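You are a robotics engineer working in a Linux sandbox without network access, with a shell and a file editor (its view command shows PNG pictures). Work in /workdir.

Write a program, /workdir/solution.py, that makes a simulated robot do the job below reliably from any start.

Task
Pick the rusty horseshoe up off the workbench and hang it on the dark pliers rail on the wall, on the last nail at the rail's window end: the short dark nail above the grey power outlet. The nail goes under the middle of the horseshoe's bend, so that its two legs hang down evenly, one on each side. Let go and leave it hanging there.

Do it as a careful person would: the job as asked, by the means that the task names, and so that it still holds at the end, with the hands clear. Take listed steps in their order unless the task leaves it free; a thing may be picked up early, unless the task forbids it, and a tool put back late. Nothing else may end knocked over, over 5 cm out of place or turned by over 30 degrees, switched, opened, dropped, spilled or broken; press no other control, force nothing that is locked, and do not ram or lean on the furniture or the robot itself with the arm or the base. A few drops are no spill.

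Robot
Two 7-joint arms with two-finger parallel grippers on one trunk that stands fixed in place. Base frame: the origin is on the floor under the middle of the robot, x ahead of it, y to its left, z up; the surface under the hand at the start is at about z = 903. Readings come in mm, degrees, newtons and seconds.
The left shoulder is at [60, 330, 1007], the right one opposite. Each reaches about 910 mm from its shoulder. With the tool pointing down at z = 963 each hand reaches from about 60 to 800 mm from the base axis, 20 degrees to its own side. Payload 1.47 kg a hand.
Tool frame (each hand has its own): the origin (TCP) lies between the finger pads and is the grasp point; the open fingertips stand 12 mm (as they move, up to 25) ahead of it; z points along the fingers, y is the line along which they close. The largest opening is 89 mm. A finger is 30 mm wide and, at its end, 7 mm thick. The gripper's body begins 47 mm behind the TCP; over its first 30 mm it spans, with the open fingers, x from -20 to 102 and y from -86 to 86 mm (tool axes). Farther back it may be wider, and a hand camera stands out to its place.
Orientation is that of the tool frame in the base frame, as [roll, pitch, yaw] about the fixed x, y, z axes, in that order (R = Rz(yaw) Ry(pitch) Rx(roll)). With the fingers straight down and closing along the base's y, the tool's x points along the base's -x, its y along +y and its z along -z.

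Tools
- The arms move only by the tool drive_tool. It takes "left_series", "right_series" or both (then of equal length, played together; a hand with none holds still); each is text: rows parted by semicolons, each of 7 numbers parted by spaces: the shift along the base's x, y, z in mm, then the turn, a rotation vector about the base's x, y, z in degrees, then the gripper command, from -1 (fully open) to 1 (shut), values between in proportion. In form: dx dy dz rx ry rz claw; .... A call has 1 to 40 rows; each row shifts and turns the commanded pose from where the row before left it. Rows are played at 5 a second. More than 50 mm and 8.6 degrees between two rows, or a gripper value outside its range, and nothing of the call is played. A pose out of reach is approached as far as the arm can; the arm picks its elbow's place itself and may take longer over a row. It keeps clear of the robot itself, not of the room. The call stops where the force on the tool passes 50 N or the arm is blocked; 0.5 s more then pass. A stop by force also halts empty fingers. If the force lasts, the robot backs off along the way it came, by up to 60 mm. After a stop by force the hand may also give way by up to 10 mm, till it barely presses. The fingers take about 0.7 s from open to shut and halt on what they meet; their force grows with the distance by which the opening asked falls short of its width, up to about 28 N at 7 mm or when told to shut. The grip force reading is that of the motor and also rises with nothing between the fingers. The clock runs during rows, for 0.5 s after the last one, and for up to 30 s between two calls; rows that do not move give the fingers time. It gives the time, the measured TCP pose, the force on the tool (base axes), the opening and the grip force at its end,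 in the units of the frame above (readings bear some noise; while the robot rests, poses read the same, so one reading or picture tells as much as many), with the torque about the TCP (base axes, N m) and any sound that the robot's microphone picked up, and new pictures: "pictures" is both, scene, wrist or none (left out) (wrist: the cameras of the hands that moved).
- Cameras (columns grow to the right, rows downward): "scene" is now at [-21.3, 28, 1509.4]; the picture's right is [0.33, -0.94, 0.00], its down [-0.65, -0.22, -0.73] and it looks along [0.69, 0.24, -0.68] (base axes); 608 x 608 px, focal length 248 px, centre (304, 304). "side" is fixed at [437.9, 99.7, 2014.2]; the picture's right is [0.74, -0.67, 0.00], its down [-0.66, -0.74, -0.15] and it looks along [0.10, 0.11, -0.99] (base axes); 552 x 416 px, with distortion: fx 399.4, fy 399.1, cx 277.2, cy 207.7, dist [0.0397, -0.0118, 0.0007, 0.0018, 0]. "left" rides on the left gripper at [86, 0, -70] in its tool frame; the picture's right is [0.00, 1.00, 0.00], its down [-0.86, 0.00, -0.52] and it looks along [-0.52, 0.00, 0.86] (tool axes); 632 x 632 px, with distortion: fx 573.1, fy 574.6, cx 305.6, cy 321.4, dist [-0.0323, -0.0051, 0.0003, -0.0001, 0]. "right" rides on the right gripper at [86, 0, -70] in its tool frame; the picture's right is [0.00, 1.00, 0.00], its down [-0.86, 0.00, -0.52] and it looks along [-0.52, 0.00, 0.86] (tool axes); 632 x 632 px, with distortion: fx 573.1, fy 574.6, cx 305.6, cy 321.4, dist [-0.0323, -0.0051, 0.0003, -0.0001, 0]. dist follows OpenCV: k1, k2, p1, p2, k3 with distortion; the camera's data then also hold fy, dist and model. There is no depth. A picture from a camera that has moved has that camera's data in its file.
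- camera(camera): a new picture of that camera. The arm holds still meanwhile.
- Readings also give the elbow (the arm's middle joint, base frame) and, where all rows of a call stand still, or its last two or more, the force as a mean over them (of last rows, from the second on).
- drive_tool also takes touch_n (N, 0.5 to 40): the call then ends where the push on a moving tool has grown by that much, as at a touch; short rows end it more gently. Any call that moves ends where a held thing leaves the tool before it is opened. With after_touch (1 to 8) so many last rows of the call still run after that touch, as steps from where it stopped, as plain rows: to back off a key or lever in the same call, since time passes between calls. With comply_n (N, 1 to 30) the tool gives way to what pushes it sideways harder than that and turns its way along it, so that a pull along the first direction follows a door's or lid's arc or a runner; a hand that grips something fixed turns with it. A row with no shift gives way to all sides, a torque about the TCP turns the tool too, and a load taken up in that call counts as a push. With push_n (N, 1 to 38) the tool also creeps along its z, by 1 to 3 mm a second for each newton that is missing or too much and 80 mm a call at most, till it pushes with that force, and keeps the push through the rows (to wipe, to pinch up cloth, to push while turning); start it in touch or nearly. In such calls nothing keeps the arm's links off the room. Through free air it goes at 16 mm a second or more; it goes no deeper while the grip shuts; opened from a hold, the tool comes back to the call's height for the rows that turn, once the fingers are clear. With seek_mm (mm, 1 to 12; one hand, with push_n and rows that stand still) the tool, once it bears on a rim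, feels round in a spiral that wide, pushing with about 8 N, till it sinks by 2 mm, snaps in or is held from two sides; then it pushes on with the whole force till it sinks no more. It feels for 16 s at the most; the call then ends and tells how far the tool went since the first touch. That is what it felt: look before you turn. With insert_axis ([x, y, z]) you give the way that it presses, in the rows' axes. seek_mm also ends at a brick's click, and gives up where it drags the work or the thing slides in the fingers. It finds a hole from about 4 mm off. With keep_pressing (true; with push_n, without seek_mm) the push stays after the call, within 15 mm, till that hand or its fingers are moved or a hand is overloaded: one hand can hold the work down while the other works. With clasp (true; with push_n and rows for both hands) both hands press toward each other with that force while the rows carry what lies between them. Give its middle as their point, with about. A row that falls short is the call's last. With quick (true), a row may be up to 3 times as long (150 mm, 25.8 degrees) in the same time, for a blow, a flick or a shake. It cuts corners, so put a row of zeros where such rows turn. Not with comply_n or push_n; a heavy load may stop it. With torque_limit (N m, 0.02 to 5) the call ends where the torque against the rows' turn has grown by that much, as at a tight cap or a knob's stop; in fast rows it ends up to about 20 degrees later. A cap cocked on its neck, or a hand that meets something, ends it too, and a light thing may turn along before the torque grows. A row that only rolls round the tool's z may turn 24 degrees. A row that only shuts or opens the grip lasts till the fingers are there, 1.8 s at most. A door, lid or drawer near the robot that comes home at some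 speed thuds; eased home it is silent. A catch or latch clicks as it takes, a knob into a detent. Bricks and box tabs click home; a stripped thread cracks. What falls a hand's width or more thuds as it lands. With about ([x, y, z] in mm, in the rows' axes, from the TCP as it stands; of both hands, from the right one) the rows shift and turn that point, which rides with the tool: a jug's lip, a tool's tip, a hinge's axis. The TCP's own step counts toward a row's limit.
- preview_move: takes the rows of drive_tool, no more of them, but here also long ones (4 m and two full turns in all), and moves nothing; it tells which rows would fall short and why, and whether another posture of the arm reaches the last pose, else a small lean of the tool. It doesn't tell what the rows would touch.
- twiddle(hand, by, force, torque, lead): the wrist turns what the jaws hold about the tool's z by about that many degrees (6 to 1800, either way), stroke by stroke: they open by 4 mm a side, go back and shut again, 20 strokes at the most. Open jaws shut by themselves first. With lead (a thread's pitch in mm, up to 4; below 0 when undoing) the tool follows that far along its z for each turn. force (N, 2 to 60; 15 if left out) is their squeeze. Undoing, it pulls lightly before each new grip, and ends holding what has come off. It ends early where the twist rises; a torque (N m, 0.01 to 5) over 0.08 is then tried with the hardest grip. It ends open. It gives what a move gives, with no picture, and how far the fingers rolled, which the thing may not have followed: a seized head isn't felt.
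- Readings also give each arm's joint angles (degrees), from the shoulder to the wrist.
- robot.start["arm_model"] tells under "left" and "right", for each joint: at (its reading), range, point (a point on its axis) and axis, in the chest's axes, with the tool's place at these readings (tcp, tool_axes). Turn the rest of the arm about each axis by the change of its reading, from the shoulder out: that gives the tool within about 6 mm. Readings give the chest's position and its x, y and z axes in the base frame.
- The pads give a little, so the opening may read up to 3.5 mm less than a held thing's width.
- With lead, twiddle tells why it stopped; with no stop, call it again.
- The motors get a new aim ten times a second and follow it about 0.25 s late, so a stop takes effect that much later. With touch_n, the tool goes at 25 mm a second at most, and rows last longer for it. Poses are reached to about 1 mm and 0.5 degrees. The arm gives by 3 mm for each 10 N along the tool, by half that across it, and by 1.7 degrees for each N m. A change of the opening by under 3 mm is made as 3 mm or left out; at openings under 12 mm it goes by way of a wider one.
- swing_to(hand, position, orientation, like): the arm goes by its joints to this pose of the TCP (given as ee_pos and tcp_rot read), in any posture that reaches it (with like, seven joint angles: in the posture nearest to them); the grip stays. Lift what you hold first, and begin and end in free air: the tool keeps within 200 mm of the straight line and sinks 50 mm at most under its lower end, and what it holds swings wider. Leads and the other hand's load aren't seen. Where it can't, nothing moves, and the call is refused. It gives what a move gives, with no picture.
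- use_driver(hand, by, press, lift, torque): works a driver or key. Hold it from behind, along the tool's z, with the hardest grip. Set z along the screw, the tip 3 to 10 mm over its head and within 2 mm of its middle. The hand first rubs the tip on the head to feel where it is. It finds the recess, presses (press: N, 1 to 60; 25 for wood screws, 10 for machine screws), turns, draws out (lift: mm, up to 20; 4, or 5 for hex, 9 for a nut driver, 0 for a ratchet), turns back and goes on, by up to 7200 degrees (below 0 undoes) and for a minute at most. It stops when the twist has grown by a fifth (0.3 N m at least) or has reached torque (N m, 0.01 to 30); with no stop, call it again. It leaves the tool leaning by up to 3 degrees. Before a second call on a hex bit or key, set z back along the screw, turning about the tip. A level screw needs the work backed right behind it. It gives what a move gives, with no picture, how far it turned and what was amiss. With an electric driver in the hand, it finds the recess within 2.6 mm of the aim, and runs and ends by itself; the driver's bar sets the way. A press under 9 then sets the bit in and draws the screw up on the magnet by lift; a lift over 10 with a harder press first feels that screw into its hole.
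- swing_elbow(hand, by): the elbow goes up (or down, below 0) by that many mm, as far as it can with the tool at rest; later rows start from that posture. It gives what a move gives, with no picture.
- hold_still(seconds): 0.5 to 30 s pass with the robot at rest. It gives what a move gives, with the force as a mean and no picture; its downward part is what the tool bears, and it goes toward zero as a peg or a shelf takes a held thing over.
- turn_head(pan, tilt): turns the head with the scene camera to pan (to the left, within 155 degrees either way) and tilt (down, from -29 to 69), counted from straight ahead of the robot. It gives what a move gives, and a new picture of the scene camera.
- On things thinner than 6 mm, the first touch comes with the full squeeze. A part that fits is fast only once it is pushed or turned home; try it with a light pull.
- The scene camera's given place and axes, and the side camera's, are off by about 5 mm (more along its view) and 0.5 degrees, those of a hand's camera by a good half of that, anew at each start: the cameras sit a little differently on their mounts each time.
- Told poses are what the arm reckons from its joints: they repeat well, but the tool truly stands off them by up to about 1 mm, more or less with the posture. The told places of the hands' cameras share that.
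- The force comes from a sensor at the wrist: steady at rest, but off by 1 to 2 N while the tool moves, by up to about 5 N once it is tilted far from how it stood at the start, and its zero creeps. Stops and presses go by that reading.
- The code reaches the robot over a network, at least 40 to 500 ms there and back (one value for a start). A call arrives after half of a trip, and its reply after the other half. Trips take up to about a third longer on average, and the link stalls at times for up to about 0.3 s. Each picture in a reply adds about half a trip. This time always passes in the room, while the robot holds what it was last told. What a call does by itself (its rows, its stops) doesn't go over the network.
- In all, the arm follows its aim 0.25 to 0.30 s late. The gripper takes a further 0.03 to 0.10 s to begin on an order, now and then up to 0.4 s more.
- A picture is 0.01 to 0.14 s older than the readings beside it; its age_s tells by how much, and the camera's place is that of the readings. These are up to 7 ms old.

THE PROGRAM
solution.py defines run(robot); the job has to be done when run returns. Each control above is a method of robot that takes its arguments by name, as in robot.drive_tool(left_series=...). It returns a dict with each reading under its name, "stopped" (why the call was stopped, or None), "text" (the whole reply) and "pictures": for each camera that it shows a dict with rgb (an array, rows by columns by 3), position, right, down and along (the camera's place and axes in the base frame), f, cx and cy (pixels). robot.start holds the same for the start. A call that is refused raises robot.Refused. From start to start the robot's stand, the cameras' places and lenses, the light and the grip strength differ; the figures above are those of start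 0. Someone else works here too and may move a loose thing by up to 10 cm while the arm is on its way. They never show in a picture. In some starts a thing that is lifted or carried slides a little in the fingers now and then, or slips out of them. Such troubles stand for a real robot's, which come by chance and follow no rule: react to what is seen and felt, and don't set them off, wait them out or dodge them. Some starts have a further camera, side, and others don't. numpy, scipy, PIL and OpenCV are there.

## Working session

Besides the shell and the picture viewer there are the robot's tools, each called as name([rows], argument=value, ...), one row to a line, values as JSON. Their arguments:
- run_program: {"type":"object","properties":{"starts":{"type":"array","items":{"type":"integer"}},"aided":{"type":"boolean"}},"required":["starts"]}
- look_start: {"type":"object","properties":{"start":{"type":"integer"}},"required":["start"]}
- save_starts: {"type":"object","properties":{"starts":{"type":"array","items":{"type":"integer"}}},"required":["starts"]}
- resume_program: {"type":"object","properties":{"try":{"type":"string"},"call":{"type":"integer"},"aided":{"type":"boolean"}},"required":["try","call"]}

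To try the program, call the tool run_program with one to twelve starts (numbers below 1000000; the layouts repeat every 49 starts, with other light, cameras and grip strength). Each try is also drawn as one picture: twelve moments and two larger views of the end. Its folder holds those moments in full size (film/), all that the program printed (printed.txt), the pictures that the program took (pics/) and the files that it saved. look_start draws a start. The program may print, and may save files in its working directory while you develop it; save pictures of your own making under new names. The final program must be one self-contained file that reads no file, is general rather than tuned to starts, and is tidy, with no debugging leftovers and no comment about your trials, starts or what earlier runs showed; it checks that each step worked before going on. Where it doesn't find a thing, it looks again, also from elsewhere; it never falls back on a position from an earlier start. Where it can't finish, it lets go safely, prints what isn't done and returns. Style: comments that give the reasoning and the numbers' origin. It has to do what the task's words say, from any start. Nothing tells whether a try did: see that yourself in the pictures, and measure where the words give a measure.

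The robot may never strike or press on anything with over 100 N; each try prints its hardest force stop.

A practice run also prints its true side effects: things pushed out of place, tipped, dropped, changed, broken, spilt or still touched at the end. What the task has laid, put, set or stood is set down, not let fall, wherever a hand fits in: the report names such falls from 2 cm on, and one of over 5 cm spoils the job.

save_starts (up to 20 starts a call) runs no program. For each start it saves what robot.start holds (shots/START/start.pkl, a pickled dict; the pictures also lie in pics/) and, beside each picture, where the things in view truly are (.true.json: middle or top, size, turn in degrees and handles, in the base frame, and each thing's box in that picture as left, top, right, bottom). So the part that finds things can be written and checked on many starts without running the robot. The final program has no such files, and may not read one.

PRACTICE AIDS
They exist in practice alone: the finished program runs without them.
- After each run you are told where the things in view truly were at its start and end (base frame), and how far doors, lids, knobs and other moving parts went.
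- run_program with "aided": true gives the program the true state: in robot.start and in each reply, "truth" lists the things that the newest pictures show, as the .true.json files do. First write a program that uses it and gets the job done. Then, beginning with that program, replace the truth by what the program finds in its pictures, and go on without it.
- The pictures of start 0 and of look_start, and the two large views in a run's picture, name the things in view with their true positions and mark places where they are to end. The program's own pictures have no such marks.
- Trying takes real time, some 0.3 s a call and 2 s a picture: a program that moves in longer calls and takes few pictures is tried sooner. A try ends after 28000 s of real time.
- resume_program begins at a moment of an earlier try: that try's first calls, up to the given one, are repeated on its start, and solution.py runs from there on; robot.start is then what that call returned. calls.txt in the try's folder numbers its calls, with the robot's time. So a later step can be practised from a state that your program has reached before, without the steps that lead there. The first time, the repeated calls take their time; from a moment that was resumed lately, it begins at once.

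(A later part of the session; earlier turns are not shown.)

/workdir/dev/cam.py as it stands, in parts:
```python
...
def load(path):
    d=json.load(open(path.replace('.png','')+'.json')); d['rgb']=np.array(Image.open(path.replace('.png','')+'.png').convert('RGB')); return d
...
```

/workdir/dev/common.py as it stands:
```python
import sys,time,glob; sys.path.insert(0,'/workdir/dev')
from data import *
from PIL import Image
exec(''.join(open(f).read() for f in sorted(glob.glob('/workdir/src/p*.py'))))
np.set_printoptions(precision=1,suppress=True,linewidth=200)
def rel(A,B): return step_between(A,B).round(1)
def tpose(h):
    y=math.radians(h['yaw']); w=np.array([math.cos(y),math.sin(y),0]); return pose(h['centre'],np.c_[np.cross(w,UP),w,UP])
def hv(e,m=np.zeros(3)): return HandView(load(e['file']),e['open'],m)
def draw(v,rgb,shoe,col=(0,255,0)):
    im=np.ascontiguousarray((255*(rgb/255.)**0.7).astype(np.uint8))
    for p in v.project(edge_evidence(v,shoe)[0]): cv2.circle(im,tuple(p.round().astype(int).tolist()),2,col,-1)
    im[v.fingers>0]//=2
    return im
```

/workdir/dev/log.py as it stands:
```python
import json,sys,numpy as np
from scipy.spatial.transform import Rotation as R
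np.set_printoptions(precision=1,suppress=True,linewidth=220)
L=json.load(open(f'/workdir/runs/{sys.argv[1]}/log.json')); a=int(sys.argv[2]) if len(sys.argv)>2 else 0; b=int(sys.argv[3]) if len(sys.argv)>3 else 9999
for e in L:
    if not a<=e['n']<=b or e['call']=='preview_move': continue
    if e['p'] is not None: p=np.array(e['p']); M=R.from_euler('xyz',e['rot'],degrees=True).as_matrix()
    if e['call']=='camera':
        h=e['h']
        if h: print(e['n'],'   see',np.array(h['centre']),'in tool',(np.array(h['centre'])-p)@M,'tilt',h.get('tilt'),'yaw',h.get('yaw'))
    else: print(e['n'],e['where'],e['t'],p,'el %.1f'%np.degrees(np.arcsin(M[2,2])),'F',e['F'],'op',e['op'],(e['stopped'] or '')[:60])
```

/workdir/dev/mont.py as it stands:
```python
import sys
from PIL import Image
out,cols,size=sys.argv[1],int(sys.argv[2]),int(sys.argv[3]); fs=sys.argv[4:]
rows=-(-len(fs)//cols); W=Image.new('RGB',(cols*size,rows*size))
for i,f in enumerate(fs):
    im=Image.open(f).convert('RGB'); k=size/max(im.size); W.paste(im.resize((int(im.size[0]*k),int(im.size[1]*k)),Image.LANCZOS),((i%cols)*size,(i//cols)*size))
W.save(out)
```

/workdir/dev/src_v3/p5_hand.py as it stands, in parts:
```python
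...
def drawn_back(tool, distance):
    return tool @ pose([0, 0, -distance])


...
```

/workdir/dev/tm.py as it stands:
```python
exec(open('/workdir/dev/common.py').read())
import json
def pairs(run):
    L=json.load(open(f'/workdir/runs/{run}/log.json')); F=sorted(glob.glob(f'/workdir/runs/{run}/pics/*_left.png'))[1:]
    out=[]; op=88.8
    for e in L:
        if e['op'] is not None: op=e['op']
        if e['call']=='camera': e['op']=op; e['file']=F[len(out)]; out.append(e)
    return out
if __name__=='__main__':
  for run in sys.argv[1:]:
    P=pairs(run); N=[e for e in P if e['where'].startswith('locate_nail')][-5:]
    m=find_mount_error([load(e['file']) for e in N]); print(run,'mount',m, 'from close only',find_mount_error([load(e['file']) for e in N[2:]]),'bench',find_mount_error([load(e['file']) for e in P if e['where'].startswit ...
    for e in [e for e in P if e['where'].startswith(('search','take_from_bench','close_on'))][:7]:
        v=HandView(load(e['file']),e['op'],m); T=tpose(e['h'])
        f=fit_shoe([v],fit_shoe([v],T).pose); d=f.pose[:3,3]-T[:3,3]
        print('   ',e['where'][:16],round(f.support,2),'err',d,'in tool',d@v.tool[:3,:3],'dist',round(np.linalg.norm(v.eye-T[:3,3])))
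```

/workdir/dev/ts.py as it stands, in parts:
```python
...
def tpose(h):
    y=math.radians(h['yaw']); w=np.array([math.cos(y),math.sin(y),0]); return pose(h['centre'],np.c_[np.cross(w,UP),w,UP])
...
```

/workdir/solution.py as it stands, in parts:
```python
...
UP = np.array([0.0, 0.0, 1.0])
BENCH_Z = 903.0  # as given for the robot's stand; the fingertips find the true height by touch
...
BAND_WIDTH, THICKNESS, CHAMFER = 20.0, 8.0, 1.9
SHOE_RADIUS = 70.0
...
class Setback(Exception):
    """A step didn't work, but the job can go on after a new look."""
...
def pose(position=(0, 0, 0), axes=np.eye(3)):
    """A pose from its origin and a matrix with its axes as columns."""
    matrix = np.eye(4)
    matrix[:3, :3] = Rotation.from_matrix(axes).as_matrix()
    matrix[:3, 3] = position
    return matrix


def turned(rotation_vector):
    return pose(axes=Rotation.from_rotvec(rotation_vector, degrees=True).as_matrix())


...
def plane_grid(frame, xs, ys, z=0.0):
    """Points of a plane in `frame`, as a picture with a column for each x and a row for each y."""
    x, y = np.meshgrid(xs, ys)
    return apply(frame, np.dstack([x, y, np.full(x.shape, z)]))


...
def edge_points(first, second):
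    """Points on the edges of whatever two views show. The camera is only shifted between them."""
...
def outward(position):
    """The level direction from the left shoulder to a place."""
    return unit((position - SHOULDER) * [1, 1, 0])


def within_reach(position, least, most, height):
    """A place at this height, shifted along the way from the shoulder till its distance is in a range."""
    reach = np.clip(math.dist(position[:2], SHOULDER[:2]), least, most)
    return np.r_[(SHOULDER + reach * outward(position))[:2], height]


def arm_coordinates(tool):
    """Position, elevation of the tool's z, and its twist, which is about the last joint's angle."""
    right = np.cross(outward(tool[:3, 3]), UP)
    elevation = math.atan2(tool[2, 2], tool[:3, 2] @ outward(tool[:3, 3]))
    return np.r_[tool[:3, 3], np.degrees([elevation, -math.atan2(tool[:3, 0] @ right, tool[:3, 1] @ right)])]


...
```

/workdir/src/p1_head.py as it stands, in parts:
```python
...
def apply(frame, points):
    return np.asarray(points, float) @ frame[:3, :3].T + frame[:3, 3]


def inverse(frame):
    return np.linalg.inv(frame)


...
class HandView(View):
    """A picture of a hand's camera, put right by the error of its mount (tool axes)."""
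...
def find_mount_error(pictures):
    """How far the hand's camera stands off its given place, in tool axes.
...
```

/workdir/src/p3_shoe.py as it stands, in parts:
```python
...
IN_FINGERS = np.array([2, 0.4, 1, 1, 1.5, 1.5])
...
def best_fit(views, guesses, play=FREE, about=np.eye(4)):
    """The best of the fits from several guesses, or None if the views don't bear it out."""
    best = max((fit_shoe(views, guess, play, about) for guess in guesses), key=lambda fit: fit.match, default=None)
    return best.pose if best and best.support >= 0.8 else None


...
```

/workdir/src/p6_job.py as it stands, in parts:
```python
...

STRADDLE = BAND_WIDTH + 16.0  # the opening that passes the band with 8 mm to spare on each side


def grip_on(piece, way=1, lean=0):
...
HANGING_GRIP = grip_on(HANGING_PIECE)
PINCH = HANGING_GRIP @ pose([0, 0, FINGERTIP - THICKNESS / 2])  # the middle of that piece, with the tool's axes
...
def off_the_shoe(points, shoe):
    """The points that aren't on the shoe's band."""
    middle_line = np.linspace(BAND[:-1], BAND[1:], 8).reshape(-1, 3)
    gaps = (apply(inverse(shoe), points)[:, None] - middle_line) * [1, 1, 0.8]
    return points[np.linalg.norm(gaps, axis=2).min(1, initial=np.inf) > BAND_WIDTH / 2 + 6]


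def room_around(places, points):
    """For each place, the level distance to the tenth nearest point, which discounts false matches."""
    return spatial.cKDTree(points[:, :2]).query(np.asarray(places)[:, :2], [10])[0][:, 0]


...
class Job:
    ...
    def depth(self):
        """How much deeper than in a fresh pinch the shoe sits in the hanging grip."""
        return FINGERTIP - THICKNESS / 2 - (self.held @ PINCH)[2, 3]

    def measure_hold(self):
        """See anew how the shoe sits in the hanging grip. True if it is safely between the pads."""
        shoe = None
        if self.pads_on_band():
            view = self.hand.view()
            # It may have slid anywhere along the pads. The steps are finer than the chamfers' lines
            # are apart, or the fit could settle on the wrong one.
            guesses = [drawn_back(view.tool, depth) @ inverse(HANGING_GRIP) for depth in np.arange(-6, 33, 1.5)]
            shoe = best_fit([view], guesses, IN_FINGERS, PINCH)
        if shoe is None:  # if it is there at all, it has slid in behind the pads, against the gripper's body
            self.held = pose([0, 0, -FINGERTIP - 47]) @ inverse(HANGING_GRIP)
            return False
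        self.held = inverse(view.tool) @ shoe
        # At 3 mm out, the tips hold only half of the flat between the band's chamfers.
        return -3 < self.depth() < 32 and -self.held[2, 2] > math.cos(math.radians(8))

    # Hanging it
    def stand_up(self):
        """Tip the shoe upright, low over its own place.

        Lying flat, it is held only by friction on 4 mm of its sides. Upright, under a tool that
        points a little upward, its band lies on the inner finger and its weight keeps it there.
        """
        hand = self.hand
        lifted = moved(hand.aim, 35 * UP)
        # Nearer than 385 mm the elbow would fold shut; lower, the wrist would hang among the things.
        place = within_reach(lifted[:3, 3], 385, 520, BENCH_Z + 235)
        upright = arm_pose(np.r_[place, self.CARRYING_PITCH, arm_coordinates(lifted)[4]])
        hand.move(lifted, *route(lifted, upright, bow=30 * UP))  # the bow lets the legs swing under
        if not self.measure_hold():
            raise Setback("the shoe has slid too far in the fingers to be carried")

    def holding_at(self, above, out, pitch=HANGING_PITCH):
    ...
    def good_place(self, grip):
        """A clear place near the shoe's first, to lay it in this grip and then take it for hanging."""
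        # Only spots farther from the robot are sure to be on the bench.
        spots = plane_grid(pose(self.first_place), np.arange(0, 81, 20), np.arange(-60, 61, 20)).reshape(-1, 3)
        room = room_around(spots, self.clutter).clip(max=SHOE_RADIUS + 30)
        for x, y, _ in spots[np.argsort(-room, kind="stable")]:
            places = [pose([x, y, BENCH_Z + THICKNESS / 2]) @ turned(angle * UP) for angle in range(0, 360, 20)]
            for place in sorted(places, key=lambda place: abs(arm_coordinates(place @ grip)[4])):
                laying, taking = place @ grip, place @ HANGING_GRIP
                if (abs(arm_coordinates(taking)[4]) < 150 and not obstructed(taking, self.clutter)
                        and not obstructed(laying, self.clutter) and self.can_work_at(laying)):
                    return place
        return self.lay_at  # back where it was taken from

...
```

View /workdir/runs/029_start23/film.png

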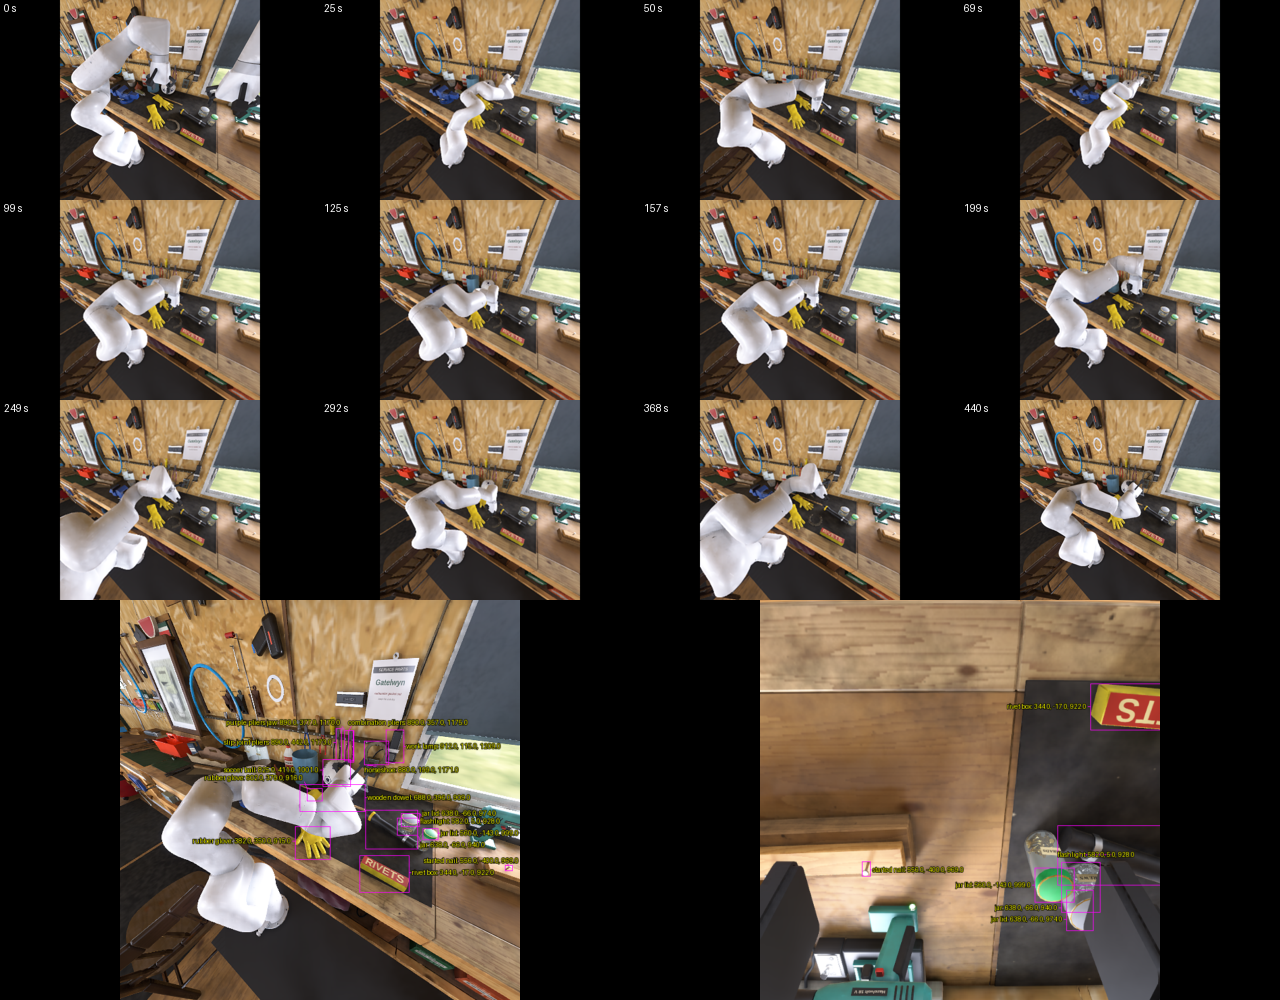

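```bash
cd /workdir && cat > /tmp/v.py <<'EOF'
__name__='x'
exec(open('/workdir/dev/tm.py').read())
import subprocess
run=sys.argv[1]; ns=[int(x) for x in sys.argv[2].split(',')]
P={e['n']:e for e in pairs(run)}
subprocess.run(['python3','dev/mont.py','dev/m.png',sys.argv[3],sys.argv[4]]+[P[n]['file'] for n in ns])
EOF
cp /tmp/v.py dev/v.py; python3 dev/v.py 029_start23 21,53,149,171,176,197 3 420; python3 dev/log.py 029_start23 16 23
```

```text
16 travel<search_bench 32.0 [ 337.2  214.5 1168.4] el -58.8 F [0.4, 0.0, 0.1] op 88.9 
17    see [365. 148. 907.] in tool [-91.5  51.9 249.9] tilt 0 yaw -90.0
18 search_bench 36.0 [ 414.6  182.7 1169. ] el -59.0 F [0.1, 0.0, 0.2] op 88.9 
19    see [365. 148. 907.] in tool [-156.3   54.8  211.8] tilt 0 yaw -90.0
20 search_bench 38.3 [ 385.6  135.9 1168.8] el -59.0 F [0.3, 0.0, 0.1] op 88.9 
21    see [365. 148. 907.] in tool [-155.3    0.1  212.1] tilt 0 yaw -90.0
22 search_bench 40.6 [ 338.1  164.  1168.9] el -58.9 F [0.2, 0.0, 0.0] op 88.9 
23    see [365. 148. 907.] in tool [-108.5   -0.4  240.4] tilt 0 yaw -90.0
```

View /workdir/dev/m.png

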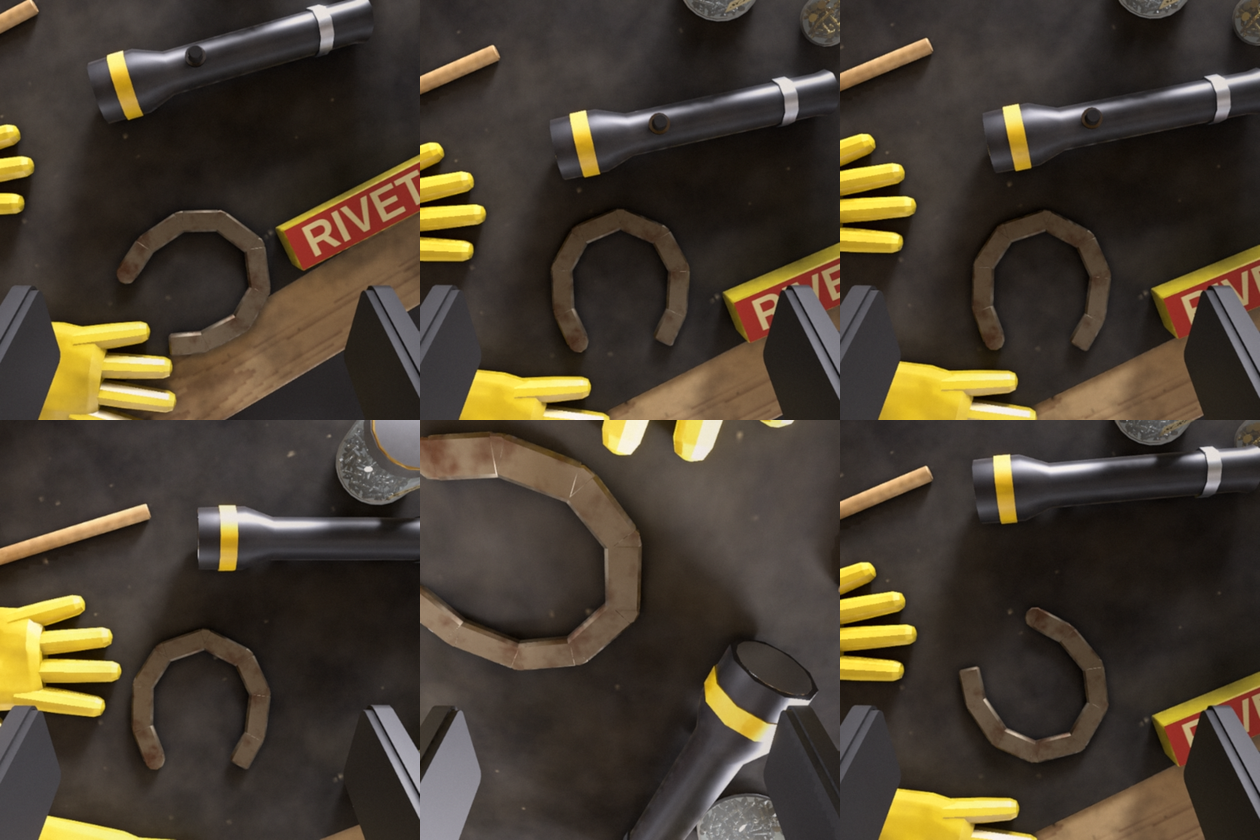

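```bash
cd /workdir && ls runs/029_start23; sed -n 28,36p runs/029_start23/calls.txt | cut -c1-300; cat dev/endure.py | head -60; for r in runs/0[12]*_start*; do n=$(grep -c "left the tool" $r/printed.txt 2>/dev/null); echo -n "$(basename $r):$n "; done
```

```text
calls.txt
film
film.png
log.json
pics
printed.txt
solution.py
28 51.3 s drive_tool
29 51.7 s camera
30 56.5 s drive_tool
31 58.5 s drive_tool
32 58.9 s camera
33 63.1 s drive_tool
34 63.6 s camera
35 69.0 s drive_tool
36 72.4 s drive_tool

def thing(r,name):
    return next((t for t in r['truth'] if t['name']==name),None)
def true_nail(robot):
    t=thing(robot.start,'pincers nail')['top']
    return pose([872.3,t[1],1214.5],np.array([[0,-1,0],[0,0,1],[-1,0,0.]]).T)
def run(robot):
    np.set_printoptions(precision=1,suppress=True,linewidth=200)
    idle = Hand(robot, "right"); idle.move(pose([300, -280, idle.pose[2, 3]], idle.pose[:3, :3]))
    hand=Hand(robot,'left'); nail=true_nail(robot)
    places=close_ups(nail,[(20,60,300),(57,95,290),(97,60,280)]); hand.swing(places[0]); hand.mount_error=find_mount_error(hand.pictures_from(places))
    job=Job(hand,nail)
    def tell(tag):
        r=robot.camera(camera='left'); h=thing(r,'horseshoe'); r2=None
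        print(tag,r.get('time_s'),hand.opening,None if h is None else (apply(inverse(hand.pose),h['centre']),h['tilt']))
    for mode in ('flat','flat','up','up'):
        try:
            job.withdraw()
            shoe,points=job.search_bench(); grip=job.choose_grip(shoe,points)
            if grip is not HANGING_GRIP: print('other grip'); job.pick_up(shoe,grip); continue
            job.among_things=True
            hand.move(*route(hand.aim,drawn_back(shoe@grip,110))); far=hand.view(); shoe=seen_again([far],shoe); hand.open_to(STRADDLE)
            hand.move(drawn_back(shoe@grip,40)); shoe=seen_again([far,hand.view()],shoe); job.close_on(shoe,grip); job.lay_at=shoe
            tell(mode+' shut')
            hand.move(moved(hand.aim,40*UP),speed=SLOW); tell('lift')
            if mode=='up':
                c=arm_coordinates(hand.aim); c[2]=1190; c[3]=5; c[4]=-60; c[0]=max(c[0],480)
                hand.move(*route(hand.aim,arm_pose(c)),speed=150); tell('upright')
            for k in range(3):
                robot.hold_still(seconds=2); tell('  still')
            for k in range(8):
                hand.move(moved(hand.aim,np.array([70,0,0])*(-1)**k),speed=100); tell('  leg')
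            if mode=='flat': job.put_down(shoe)
        except Setback as e: print('SETBACK',e)
010_start4:0 011_start11:0 011_start12:0 011_start2:0 011_start3:0 011_start5:0 011_start7:0 011_start8:0 012_start0:0 013_start0:4 013_start1:0 013_start2:3 014_start0:2 014_start1:0 014_start2:1 014_start4:3 015_start0:0 015_start1:0 016_start0:0 016_start2:0 016_start3:1 016_start4:1 016_start5:0 016_start7:0 017_start0:0 017_start2:0 017_start4:0 017_start5:0 017_start7:0 018_start5:0 019_start0:2 019_start2:0 019_start3:0 019_start4:1 019_start7:0 019_start8:1 020_start2:0 021_start7:0 022_start7:0 023_start3:0 024_start7:0 025_start7:0 026_start7:1 027_start13:0 027_start14:0 027_start15:0 027_start16:0 027_start3:3 027_start5:0 028_start17:0 029_start18:0 029_start19:0 029_start20:0 029_start21:0 029_start22:0 029_start23:5 029_start24:0 029_start25:0 
```

```bash
cd /workdir && cat > dev/drops.py <<'EOF'
import json,glob,sys,os,numpy as np
from scipy.spatial.transform import Rotation as R
for d in sorted(glob.glob('/workdir/runs/0*_start*')):
    if not os.path.exists(d+'/log.json'): continue
    if os.path.basename(d)<sys.argv[1]: continue
    L=json.load(open(d+'/log.json'))
    if not L or 'where' not in L[0]: continue
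    out=[];cur=None
    for e in L:
        if e['p'] is not None: p=np.array(e['p']); M=R.from_euler('xyz',e['rot'],degrees=True).as_matrix()
        if e['where'].startswith('close_on') and e['call']=='camera':
            cur=[]; out.append(cur); t0=e['t'] or tl
            if e['h']: cur.append('yaw%d'%e['h']['yaw'])
        if e['t']: tl=e['t']
        if cur is None: continue
        if e['stopped'] and 'left the tool' in e['stopped']:
            cur.append('DROP %s %s z%d el%d'%(e['where'][:8],e['stopped'][11:17],p[2],np.degrees(np.arcsin(M[2,2])))); cur=None; continue
        if e['call']=='camera' and e['h'] and e['where'].startswith(('ch','measure')):
            cur.append('%.0f'%(21.7-((np.array(e['h']['centre'])-p)@M)[2]))
        if e['where'].startswith('let_go'): cur.append(e['where'][7:]); cur=None
    print(os.path.basename(d),' | '.join(' '.join(c) for c in out))
EOF
python3 dev/drops.py 013
```

```text
016_start0 yaw-90 1 3 47 47 48 48 46 47
016_start2 yaw-91 0
016_start3 yaw-91 DROP stand_up row 4  z993 el-78
016_start4 yaw-90 DROP stand_up row 6  z1039 el-60
016_start5 yaw-90 -0 49 50 50 49 50 49 50
016_start7 yaw-90 -0 -0 0Traceback (most recent call last):
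  File "/workdir/dev/drops.py", line 6, in <module>
    L=json.load(open(d+'/log.json'))
    return loads(fp.read(),
        cls=cls, object_hook=object_hook,
        parse_float=parse_float, parse_int=parse_int,
        parse_constant=parse_constant, object_pairs_hook=object_pairs_hook, **kw)
    return _default_decoder.decode(s)
           ~~~~~~~~~~~~~~~~~~~~~~~^^^
    obj, end = self.raw_decode(s, idx=_w(s, 0).end())
               ~~~~~~~~~~~~~~~^^^^^^^^^^^^^^^^^^^^^^^
    raise JSONDecodeError("Expecting value", s, err.value) from None
json.decoder.JSONDecodeError: Expecting value: line 1 column 1407 (char 1406)
```

```bash
cd /workdir && sed -i "s|    L=json.load(open(d+'/log.json'))|    try: L=json.load(open(d+'/log.json'))\n    except Exception: continue|" dev/drops.py && python3 dev/drops.py 013; cat runs/01[345]*/printed.txt | grep -i "setback" | cut -c1-100
```

```text
016_start0 yaw-90 1 3 47 47 48 48 46 47
016_start2 yaw-91 0
016_start3 yaw-91 DROP stand_up row 4  z993 el-78
016_start4 yaw-90 DROP stand_up row 6  z1039 el-60
016_start5 yaw-90 -0 49 50 50 49 50 49 50
016_start7 yaw-90 -0 -0 0
018_start5 yaw-90 0 0 1 hang
019_start0 yaw-90 DROP stand_up row 6  z1024 el-66 | yaw-90 DROP stand_up row 5  z1013 el-70 | yaw-89 -0 5 4 hang
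019_start2 yaw-90 -1 0 0 hang
019_start3 yaw-90 -1 2 1 hang | yaw30 4 3 hang | yaw11 2 3 hang | yaw53 3 2 hang | yaw36 4 3 hang | yaw28 3 4 hang | yaw-3 4 4 hang | yaw36 4 4 hang | yaw7 2 3 hang | yaw6 3 3 hang | yaw-34 2 2 hang | yaw6 3 4 hang | yaw37 4 4 hang | yaw39 2 2 hang | yaw3 4 5 6 hang | yaw-134 4 3 hang | yaw16 3 3 hang | yaw136 2 2 hang | yaw67 3 3 hang | yaw1 3 3 hang | yaw43 3 4 hang | yaw28 3 3 hang | yaw0 4 4 hang | yaw-17 3 2 hang | yaw6 2 3 hang
019_start4 yaw-90 -3 put_down | yaw-31 DROP stand_up row 5  z1010 el-72 | yaw-31 -0 -0 -0 hang
019_start7 yaw-90 -0 1 0 hang
019_start8 yaw-90 -4 put_down | yaw-31 DROP stand_up row 6  z1035 el-62 | yaw-33 -4 put_down | yaw-30 0 3 3 hang
020_start2 yaw-91 -5 put_down | yaw-31 -1 put_down
021_start7 yaw-90 -0 5 5 hang
022_start7 
024_start7 
026_start7 yaw-33 DROP stand_up row 6  z1022 el-67 | yaw-36 -0 5 4 hang
027_start13 yaw-90 4 9 9 hang
027_start14 yaw-90 -1 1 -0 hang
027_start15 yaw-90 0 0 0 hang
027_start16 yaw-90 -4 1 2 hang
027_start3 yaw-90 -5 DROP carry_to row 15 z1172 el7 | yaw-46 lay_down | yaw-29 -2 lay_down | yaw-2 DROP stand_up row 4  z998 el-76 | yaw-2 DROP stand_up row 7  z1053 el-54 | yaw-17 -2 2 2 hang
027_start5 yaw-90 -0 3 3 hang
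028_start17 yaw-91 0 4 4 hang
029_start18 yaw-90 0 0 0 hang
029_start19 yaw-90 1 8 7 hang
029_start20 yaw-91 1 0 -0 hang
029_start21 yaw-90 0 0 -0 hang
029_start22 yaw-90 1 -0 0 hang
029_start23 yaw-90 -5 lay_down | yaw-27 DROP stand_up row 4  z1004 el-74 | yaw-27 -6 lay_down | yaw-31 DROP stand_up row 5  z1014 el-70 | yaw-30 DROP stand_up row 4  z1004 el-74 | yaw-31 DROP stand_up row 8  z1072 el-44 | yaw-24 DROP lay_down row 6  z1000 el-89 | yaw-169 -0 -0 0 hang
029_start24 yaw-90 0 0 -0 hang
029_start25 yaw-90 -0 -0 0 hang
Setback: stopped in row 5 (left hand): the held thing left the tool; the commanded pose is now the m
Setback: stopped in row 13 (left hand): the held thing left the tool; the commanded pose is now the 
Setback: the fingers didn't get round the band.
Setback: stopped in row 6 (left hand): the held thing left the tool; the commanded pose is now the m
Setback: stopped in row 6 (left hand): the held thing left the tool; the commanded pose is now the m
Setback: stopped in row 4 (left hand): the held thing left the tool; the commanded pose is now the m
Setback: stopped in row 15 (left hand): the held thing left the tool; the commanded pose is now the 
Setback: the shoe slid in the fingers as it was lifted.
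Setback: the shoe slid in the fingers as it was lifted.
Setback: the shoe slid in the fingers as it was lifted.
Setback: stopped in row 20 (left hand): the held thing left the tool; the commanded pose is now the 
SETBACK stopped in row 6 (left hand): the held thing left the tool; the commanded pose is now the me
SETBACK stopped in row 9 (left hand): the held thing left the tool; the commanded pose is now the me
SETBACK stopped in row 6 (left hand): the held thing left the tool; the commanded pose is now the me
SETBACK stopped in row 6 (left hand): the held thing left the tool; the commanded pose is now the me
SETBACK stopped in row 4 (left hand): the held thing left the tool; the commanded pose is now the me
SETBACK stopped in row 12 (left hand): the held thing left the tool; the commanded pose is now the m
```

```bash
cd /workdir && cat > /tmp/s.py <<'EOF'
__name__='x'
exec(open('/workdir/dev/tm.py').read())
for run in ['027_start3','027_start16','029_start23','019_start4','019_start8','020_start2']:
    P=pairs(run); N=[e for e in P if e['where'].startswith('locate_nail')][-5:]
    m=find_mount_error([load(e['file']) for e in N])
    for e in P:
        if e['where'].startswith(('ch<','check','measure_hold')) and e['h']:
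            v=HandView(load(e['file']),e['op'],m); T=apply(inverse(v.tool),e['h']['centre'])
            if T[2]<23: continue
            s=best_fit([v],[drawn_back(v.tool,d)@inverse(HANGING_GRIP) for d in np.arange(-6,33,1.5)],IN_FINGERS,PINCH)
            H=inverse(v.tool)@s
            print(run,e['n'],e['op'],T,'est',H[:3,3],'depth %.1f'%(21.5-(H@PINCH)[2,3]),Rotation.from_matrix((H@HANGING_GRIP)[:3,:3]).as_rotvec(degrees=True),e['h']['tilt'],e['h']['yaw'])
EOF
python3 /tmp/s.py; python3 dev/log.py 027_start3 30 38 | cut -c1-180
```

```text
027_start3 35 20.1 [ 4.6 55.7 26. ] est [ 7.4 55.2 27.1] depth -3.9 [ 1.  -3.9  0.8] 95 -105.0
027_start16 34 19.9 [ 6.9 56.  26.7] est [ 9.1 55.1 24.8] depth -1.7 [ 1.3 -2.3  0.4] 97 -122.0
029_start23 34 20.0 [ 5.7 55.7 27.2] est [ 8.4 55.1 25.8] depth -2.9 [ 0.9 -2.9  0.3] 98 -115.0
029_start23 88 20.0 [ 5.5 54.9 28.3] est [ 7.7 55.1 27.2] depth -3.4 [ 1.7 -3.8  0.1] 94 -131.0
029_start23 212 20.0 [ 6.2 54.3 23. ] est [ 8.2 55.3 21.4] depth -0.0 [-0.   0.3  0.4] 97 -175.0
019_start4 33 20.0 [ 5.4 55.2 25.2] est [ 8.1 55.1 24.6] depth -2.0 [ 0.8 -1.9  0.1] 97 -124.0
019_start8 33 19.9 [ 7.1 56.6 25.7] est [ 7.5 55.2 25.4] depth -2.6 [ 0.9 -2.7  0.2] 98 -116.0
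019_start8 85 19.9 [ 5.6 56.3 25.5] est [ 7.3 55.1 25.8] depth -2.9 [ 0.8 -4.2  0.4] 92 -113.0
020_start2 33 19.9 [ 9.6 55.2 26. ] est [ 8.8 55.6 25.5] depth -2.4 [ 1.1 -3.2  0.7] 98 -116.0Traceback (most recent call last):
  File "/workdir/dev/log.py", line 10, in <module>
    if h: print(e['n'],'   see',np.array(h['centre']),'in tool',(np.array(h['centre'])-p)@M,'tilt',h.get('tilt'),'yaw',h.get('yaw'))
                                                                                       ^
NameError: name 'p' is not defined. Did you mean: 'np'?
```

```bash
cd /workdir && python3 - <<'EOF'
def sub(f,a,b):
    s=open(f).read(); assert a in s,(f,a); open(f,'w').write(s.replace(a,b))
f='src/p6_job.py'
sub(f,'''        """See anew how the shoe sits in the hanging grip. True if it is safely between the pads."""''',
'''        """See anew how the shoe sits in the hanging grip. True if it is square between the pads."""''')
sub(f,'''        # At 3 mm out, the tips hold only half of the flat between the band's chamfers.
        return -3 < self.depth() < 32 and -self.held[2, 2] > math.cos(math.radians(8))
''','''        return self.depth() < 32 and -self.held[2, 2] > math.cos(math.radians(8))
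''')
sub(f,'''        # Nearer than 385 mm the elbow would fold shut; lower, the wrist would hang among the things.
        place = within_reach(lifted[:3, 3], 385, 520, BENCH_Z + 235)
''','''        # Nearer than 385 mm the elbow would fold shut; lower, the wrist would hang among the things.
        place = within_reach(lifted[:3, 3] - TOPPLE * outward(lifted[:3, 3]), 385, 520, BENCH_Z + 235)
''')
sub(f,'''        if not self.measure_hold():
            raise Setback("the shoe has slid too far in the fingers to be carried")
''','''        # From 2 mm out on, the tips begin to lose the flat between the band's chamfers.
        if not self.measure_hold() or self.depth() < -2:
            raise Setback("the shoe has slid too far in the fingers to be carried")
''')
sub(f,'''        room = room_around(spots, self.clutter).clip(max=SHOE_RADIUS + 30)
        for x, y, _ in spots[np.argsort(-room, kind="stable")]:
            places = [pose([x, y, BENCH_Z + THICKNESS / 2]) @ turned(angle * UP) for angle in range(0, 360, 20)]
            for place in sorted(places, key=lambda place: abs(arm_coordinates(place @ grip)[4])):
''','''        room = np.minimum(room_around(spots, self.clutter), room_around(spots + TOPPLE * outward(spots), self.clutter))
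        for x, y, _ in spots[np.argsort(-room.clip(max=SHOE_RADIUS + 30), kind="stable")]:
            places = [pose([x, y, BENCH_Z + THICKNESS / 2]) @ turned(angle * UP) for angle in range(0, 360, 15)]
            # Taken at a twist of about -70 degrees, it comes to hang under the fingers as it is tipped.
            for place in sorted(places, key=lambda place: abs(arm_coordinates(place @ HANGING_GRIP)[4] + 70)):
''')
sub(f,'''STRADDLE = BAND_WIDTH + 16.0  # the opening that passes the band with 8 mm to spare on each side
''','''STRADDLE = BAND_WIDTH + 16.0  # the opening that passes the band with 8 mm to spare on each side
TOPPLE = 60.0  # a shoe that slips while half upright lands on its edge and falls forward by about its radius
''')
EOF
cat src/p*.py dev/trace.py > solution.py
cat > /tmp/g.py <<'EOF'
__name__='x'
exec(open('/workdir/dev/tm.py').read())
for run in ['029_start23','029_start18','029_start19','029_start20','029_start21','029_start22','029_start24','029_start25']:
    P=pairs(run); N=[e for e in P if e['where'].startswith('locate_nail')][-5:]
    m=find_mount_error([load(e['file']) for e in N])
    S=[e for e in P if e['where'].startswith('search')][1:4]
    views=[HandView(load(e['file']),e['op'],m) for e in S]; shoe=tpose(S[0]['h'])
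    points = np.r_[edge_points(views[1], views[0]), edge_points(views[1], views[2])]
    points = off_the_shoe(points[points[:, 2] > BENCH_Z + 12], shoe)
    spots = plane_grid(pose(shoe[:3,3]), np.arange(0, 81, 20), np.arange(-60, 61, 20)).reshape(-1, 3)
    a=room_around(spots, points); b=room_around(spots + TOPPLE * outward(spots), points)
    room=np.minimum(a,b); k=np.argsort(-room.clip(max=100),kind='stable')[:4]
    print(run,len(points),[((spots[i]-shoe[:3,3])[:2].round().tolist(),round(a[i]),round(b[i])) for i in k])
EOF
python3 /tmp/g.py
```

```text
029_start23 8916 [([20.0, 0.0], 81, 82), ([0.0, 0.0], 76, 75), ([20.0, -20.0], 68, 77), ([40.0, 20.0], 74, 64)]
029_start18 9179 [([20.0, 0.0], 80, 79), ([0.0, 0.0], 74, 81), ([20.0, -20.0], 66, 80), ([60.0, 60.0], 66, 66)]
029_start19 9228 [([20.0, 0.0], 80, 84), ([0.0, 0.0], 75, 68), ([20.0, -20.0], 67, 73), ([40.0, -20.0], 76, 66)]
029_start20 9001 [([20.0, 0.0], 82, 85), ([0.0, 0.0], 79, 69), ([40.0, 20.0], 75, 68), ([40.0, -20.0], 71, 66)]
029_start21 7889 [([20.0, 0.0], 78, 81), ([0.0, 0.0], 73, 82), ([20.0, -20.0], 68, 81), ([60.0, 60.0], 67, 67)]
029_start22 9572 [([20.0, 0.0], 83, 83), ([0.0, 0.0], 78, 67), ([40.0, -20.0], 75, 67), ([20.0, -20.0], 66, 71)]
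029_start24 8005 [([20.0, 0.0], 83, 80), ([0.0, 0.0], 77, 79), ([60.0, 60.0], 68, 66), ([20.0, -20.0], 65, 80)]
029_start25 9239 [([20.0, 0.0], 81, 84), ([40.0, -20.0], 75, 68), ([40.0, 20.0], 74, 67), ([0.0, 0.0], 75, 67)]
```

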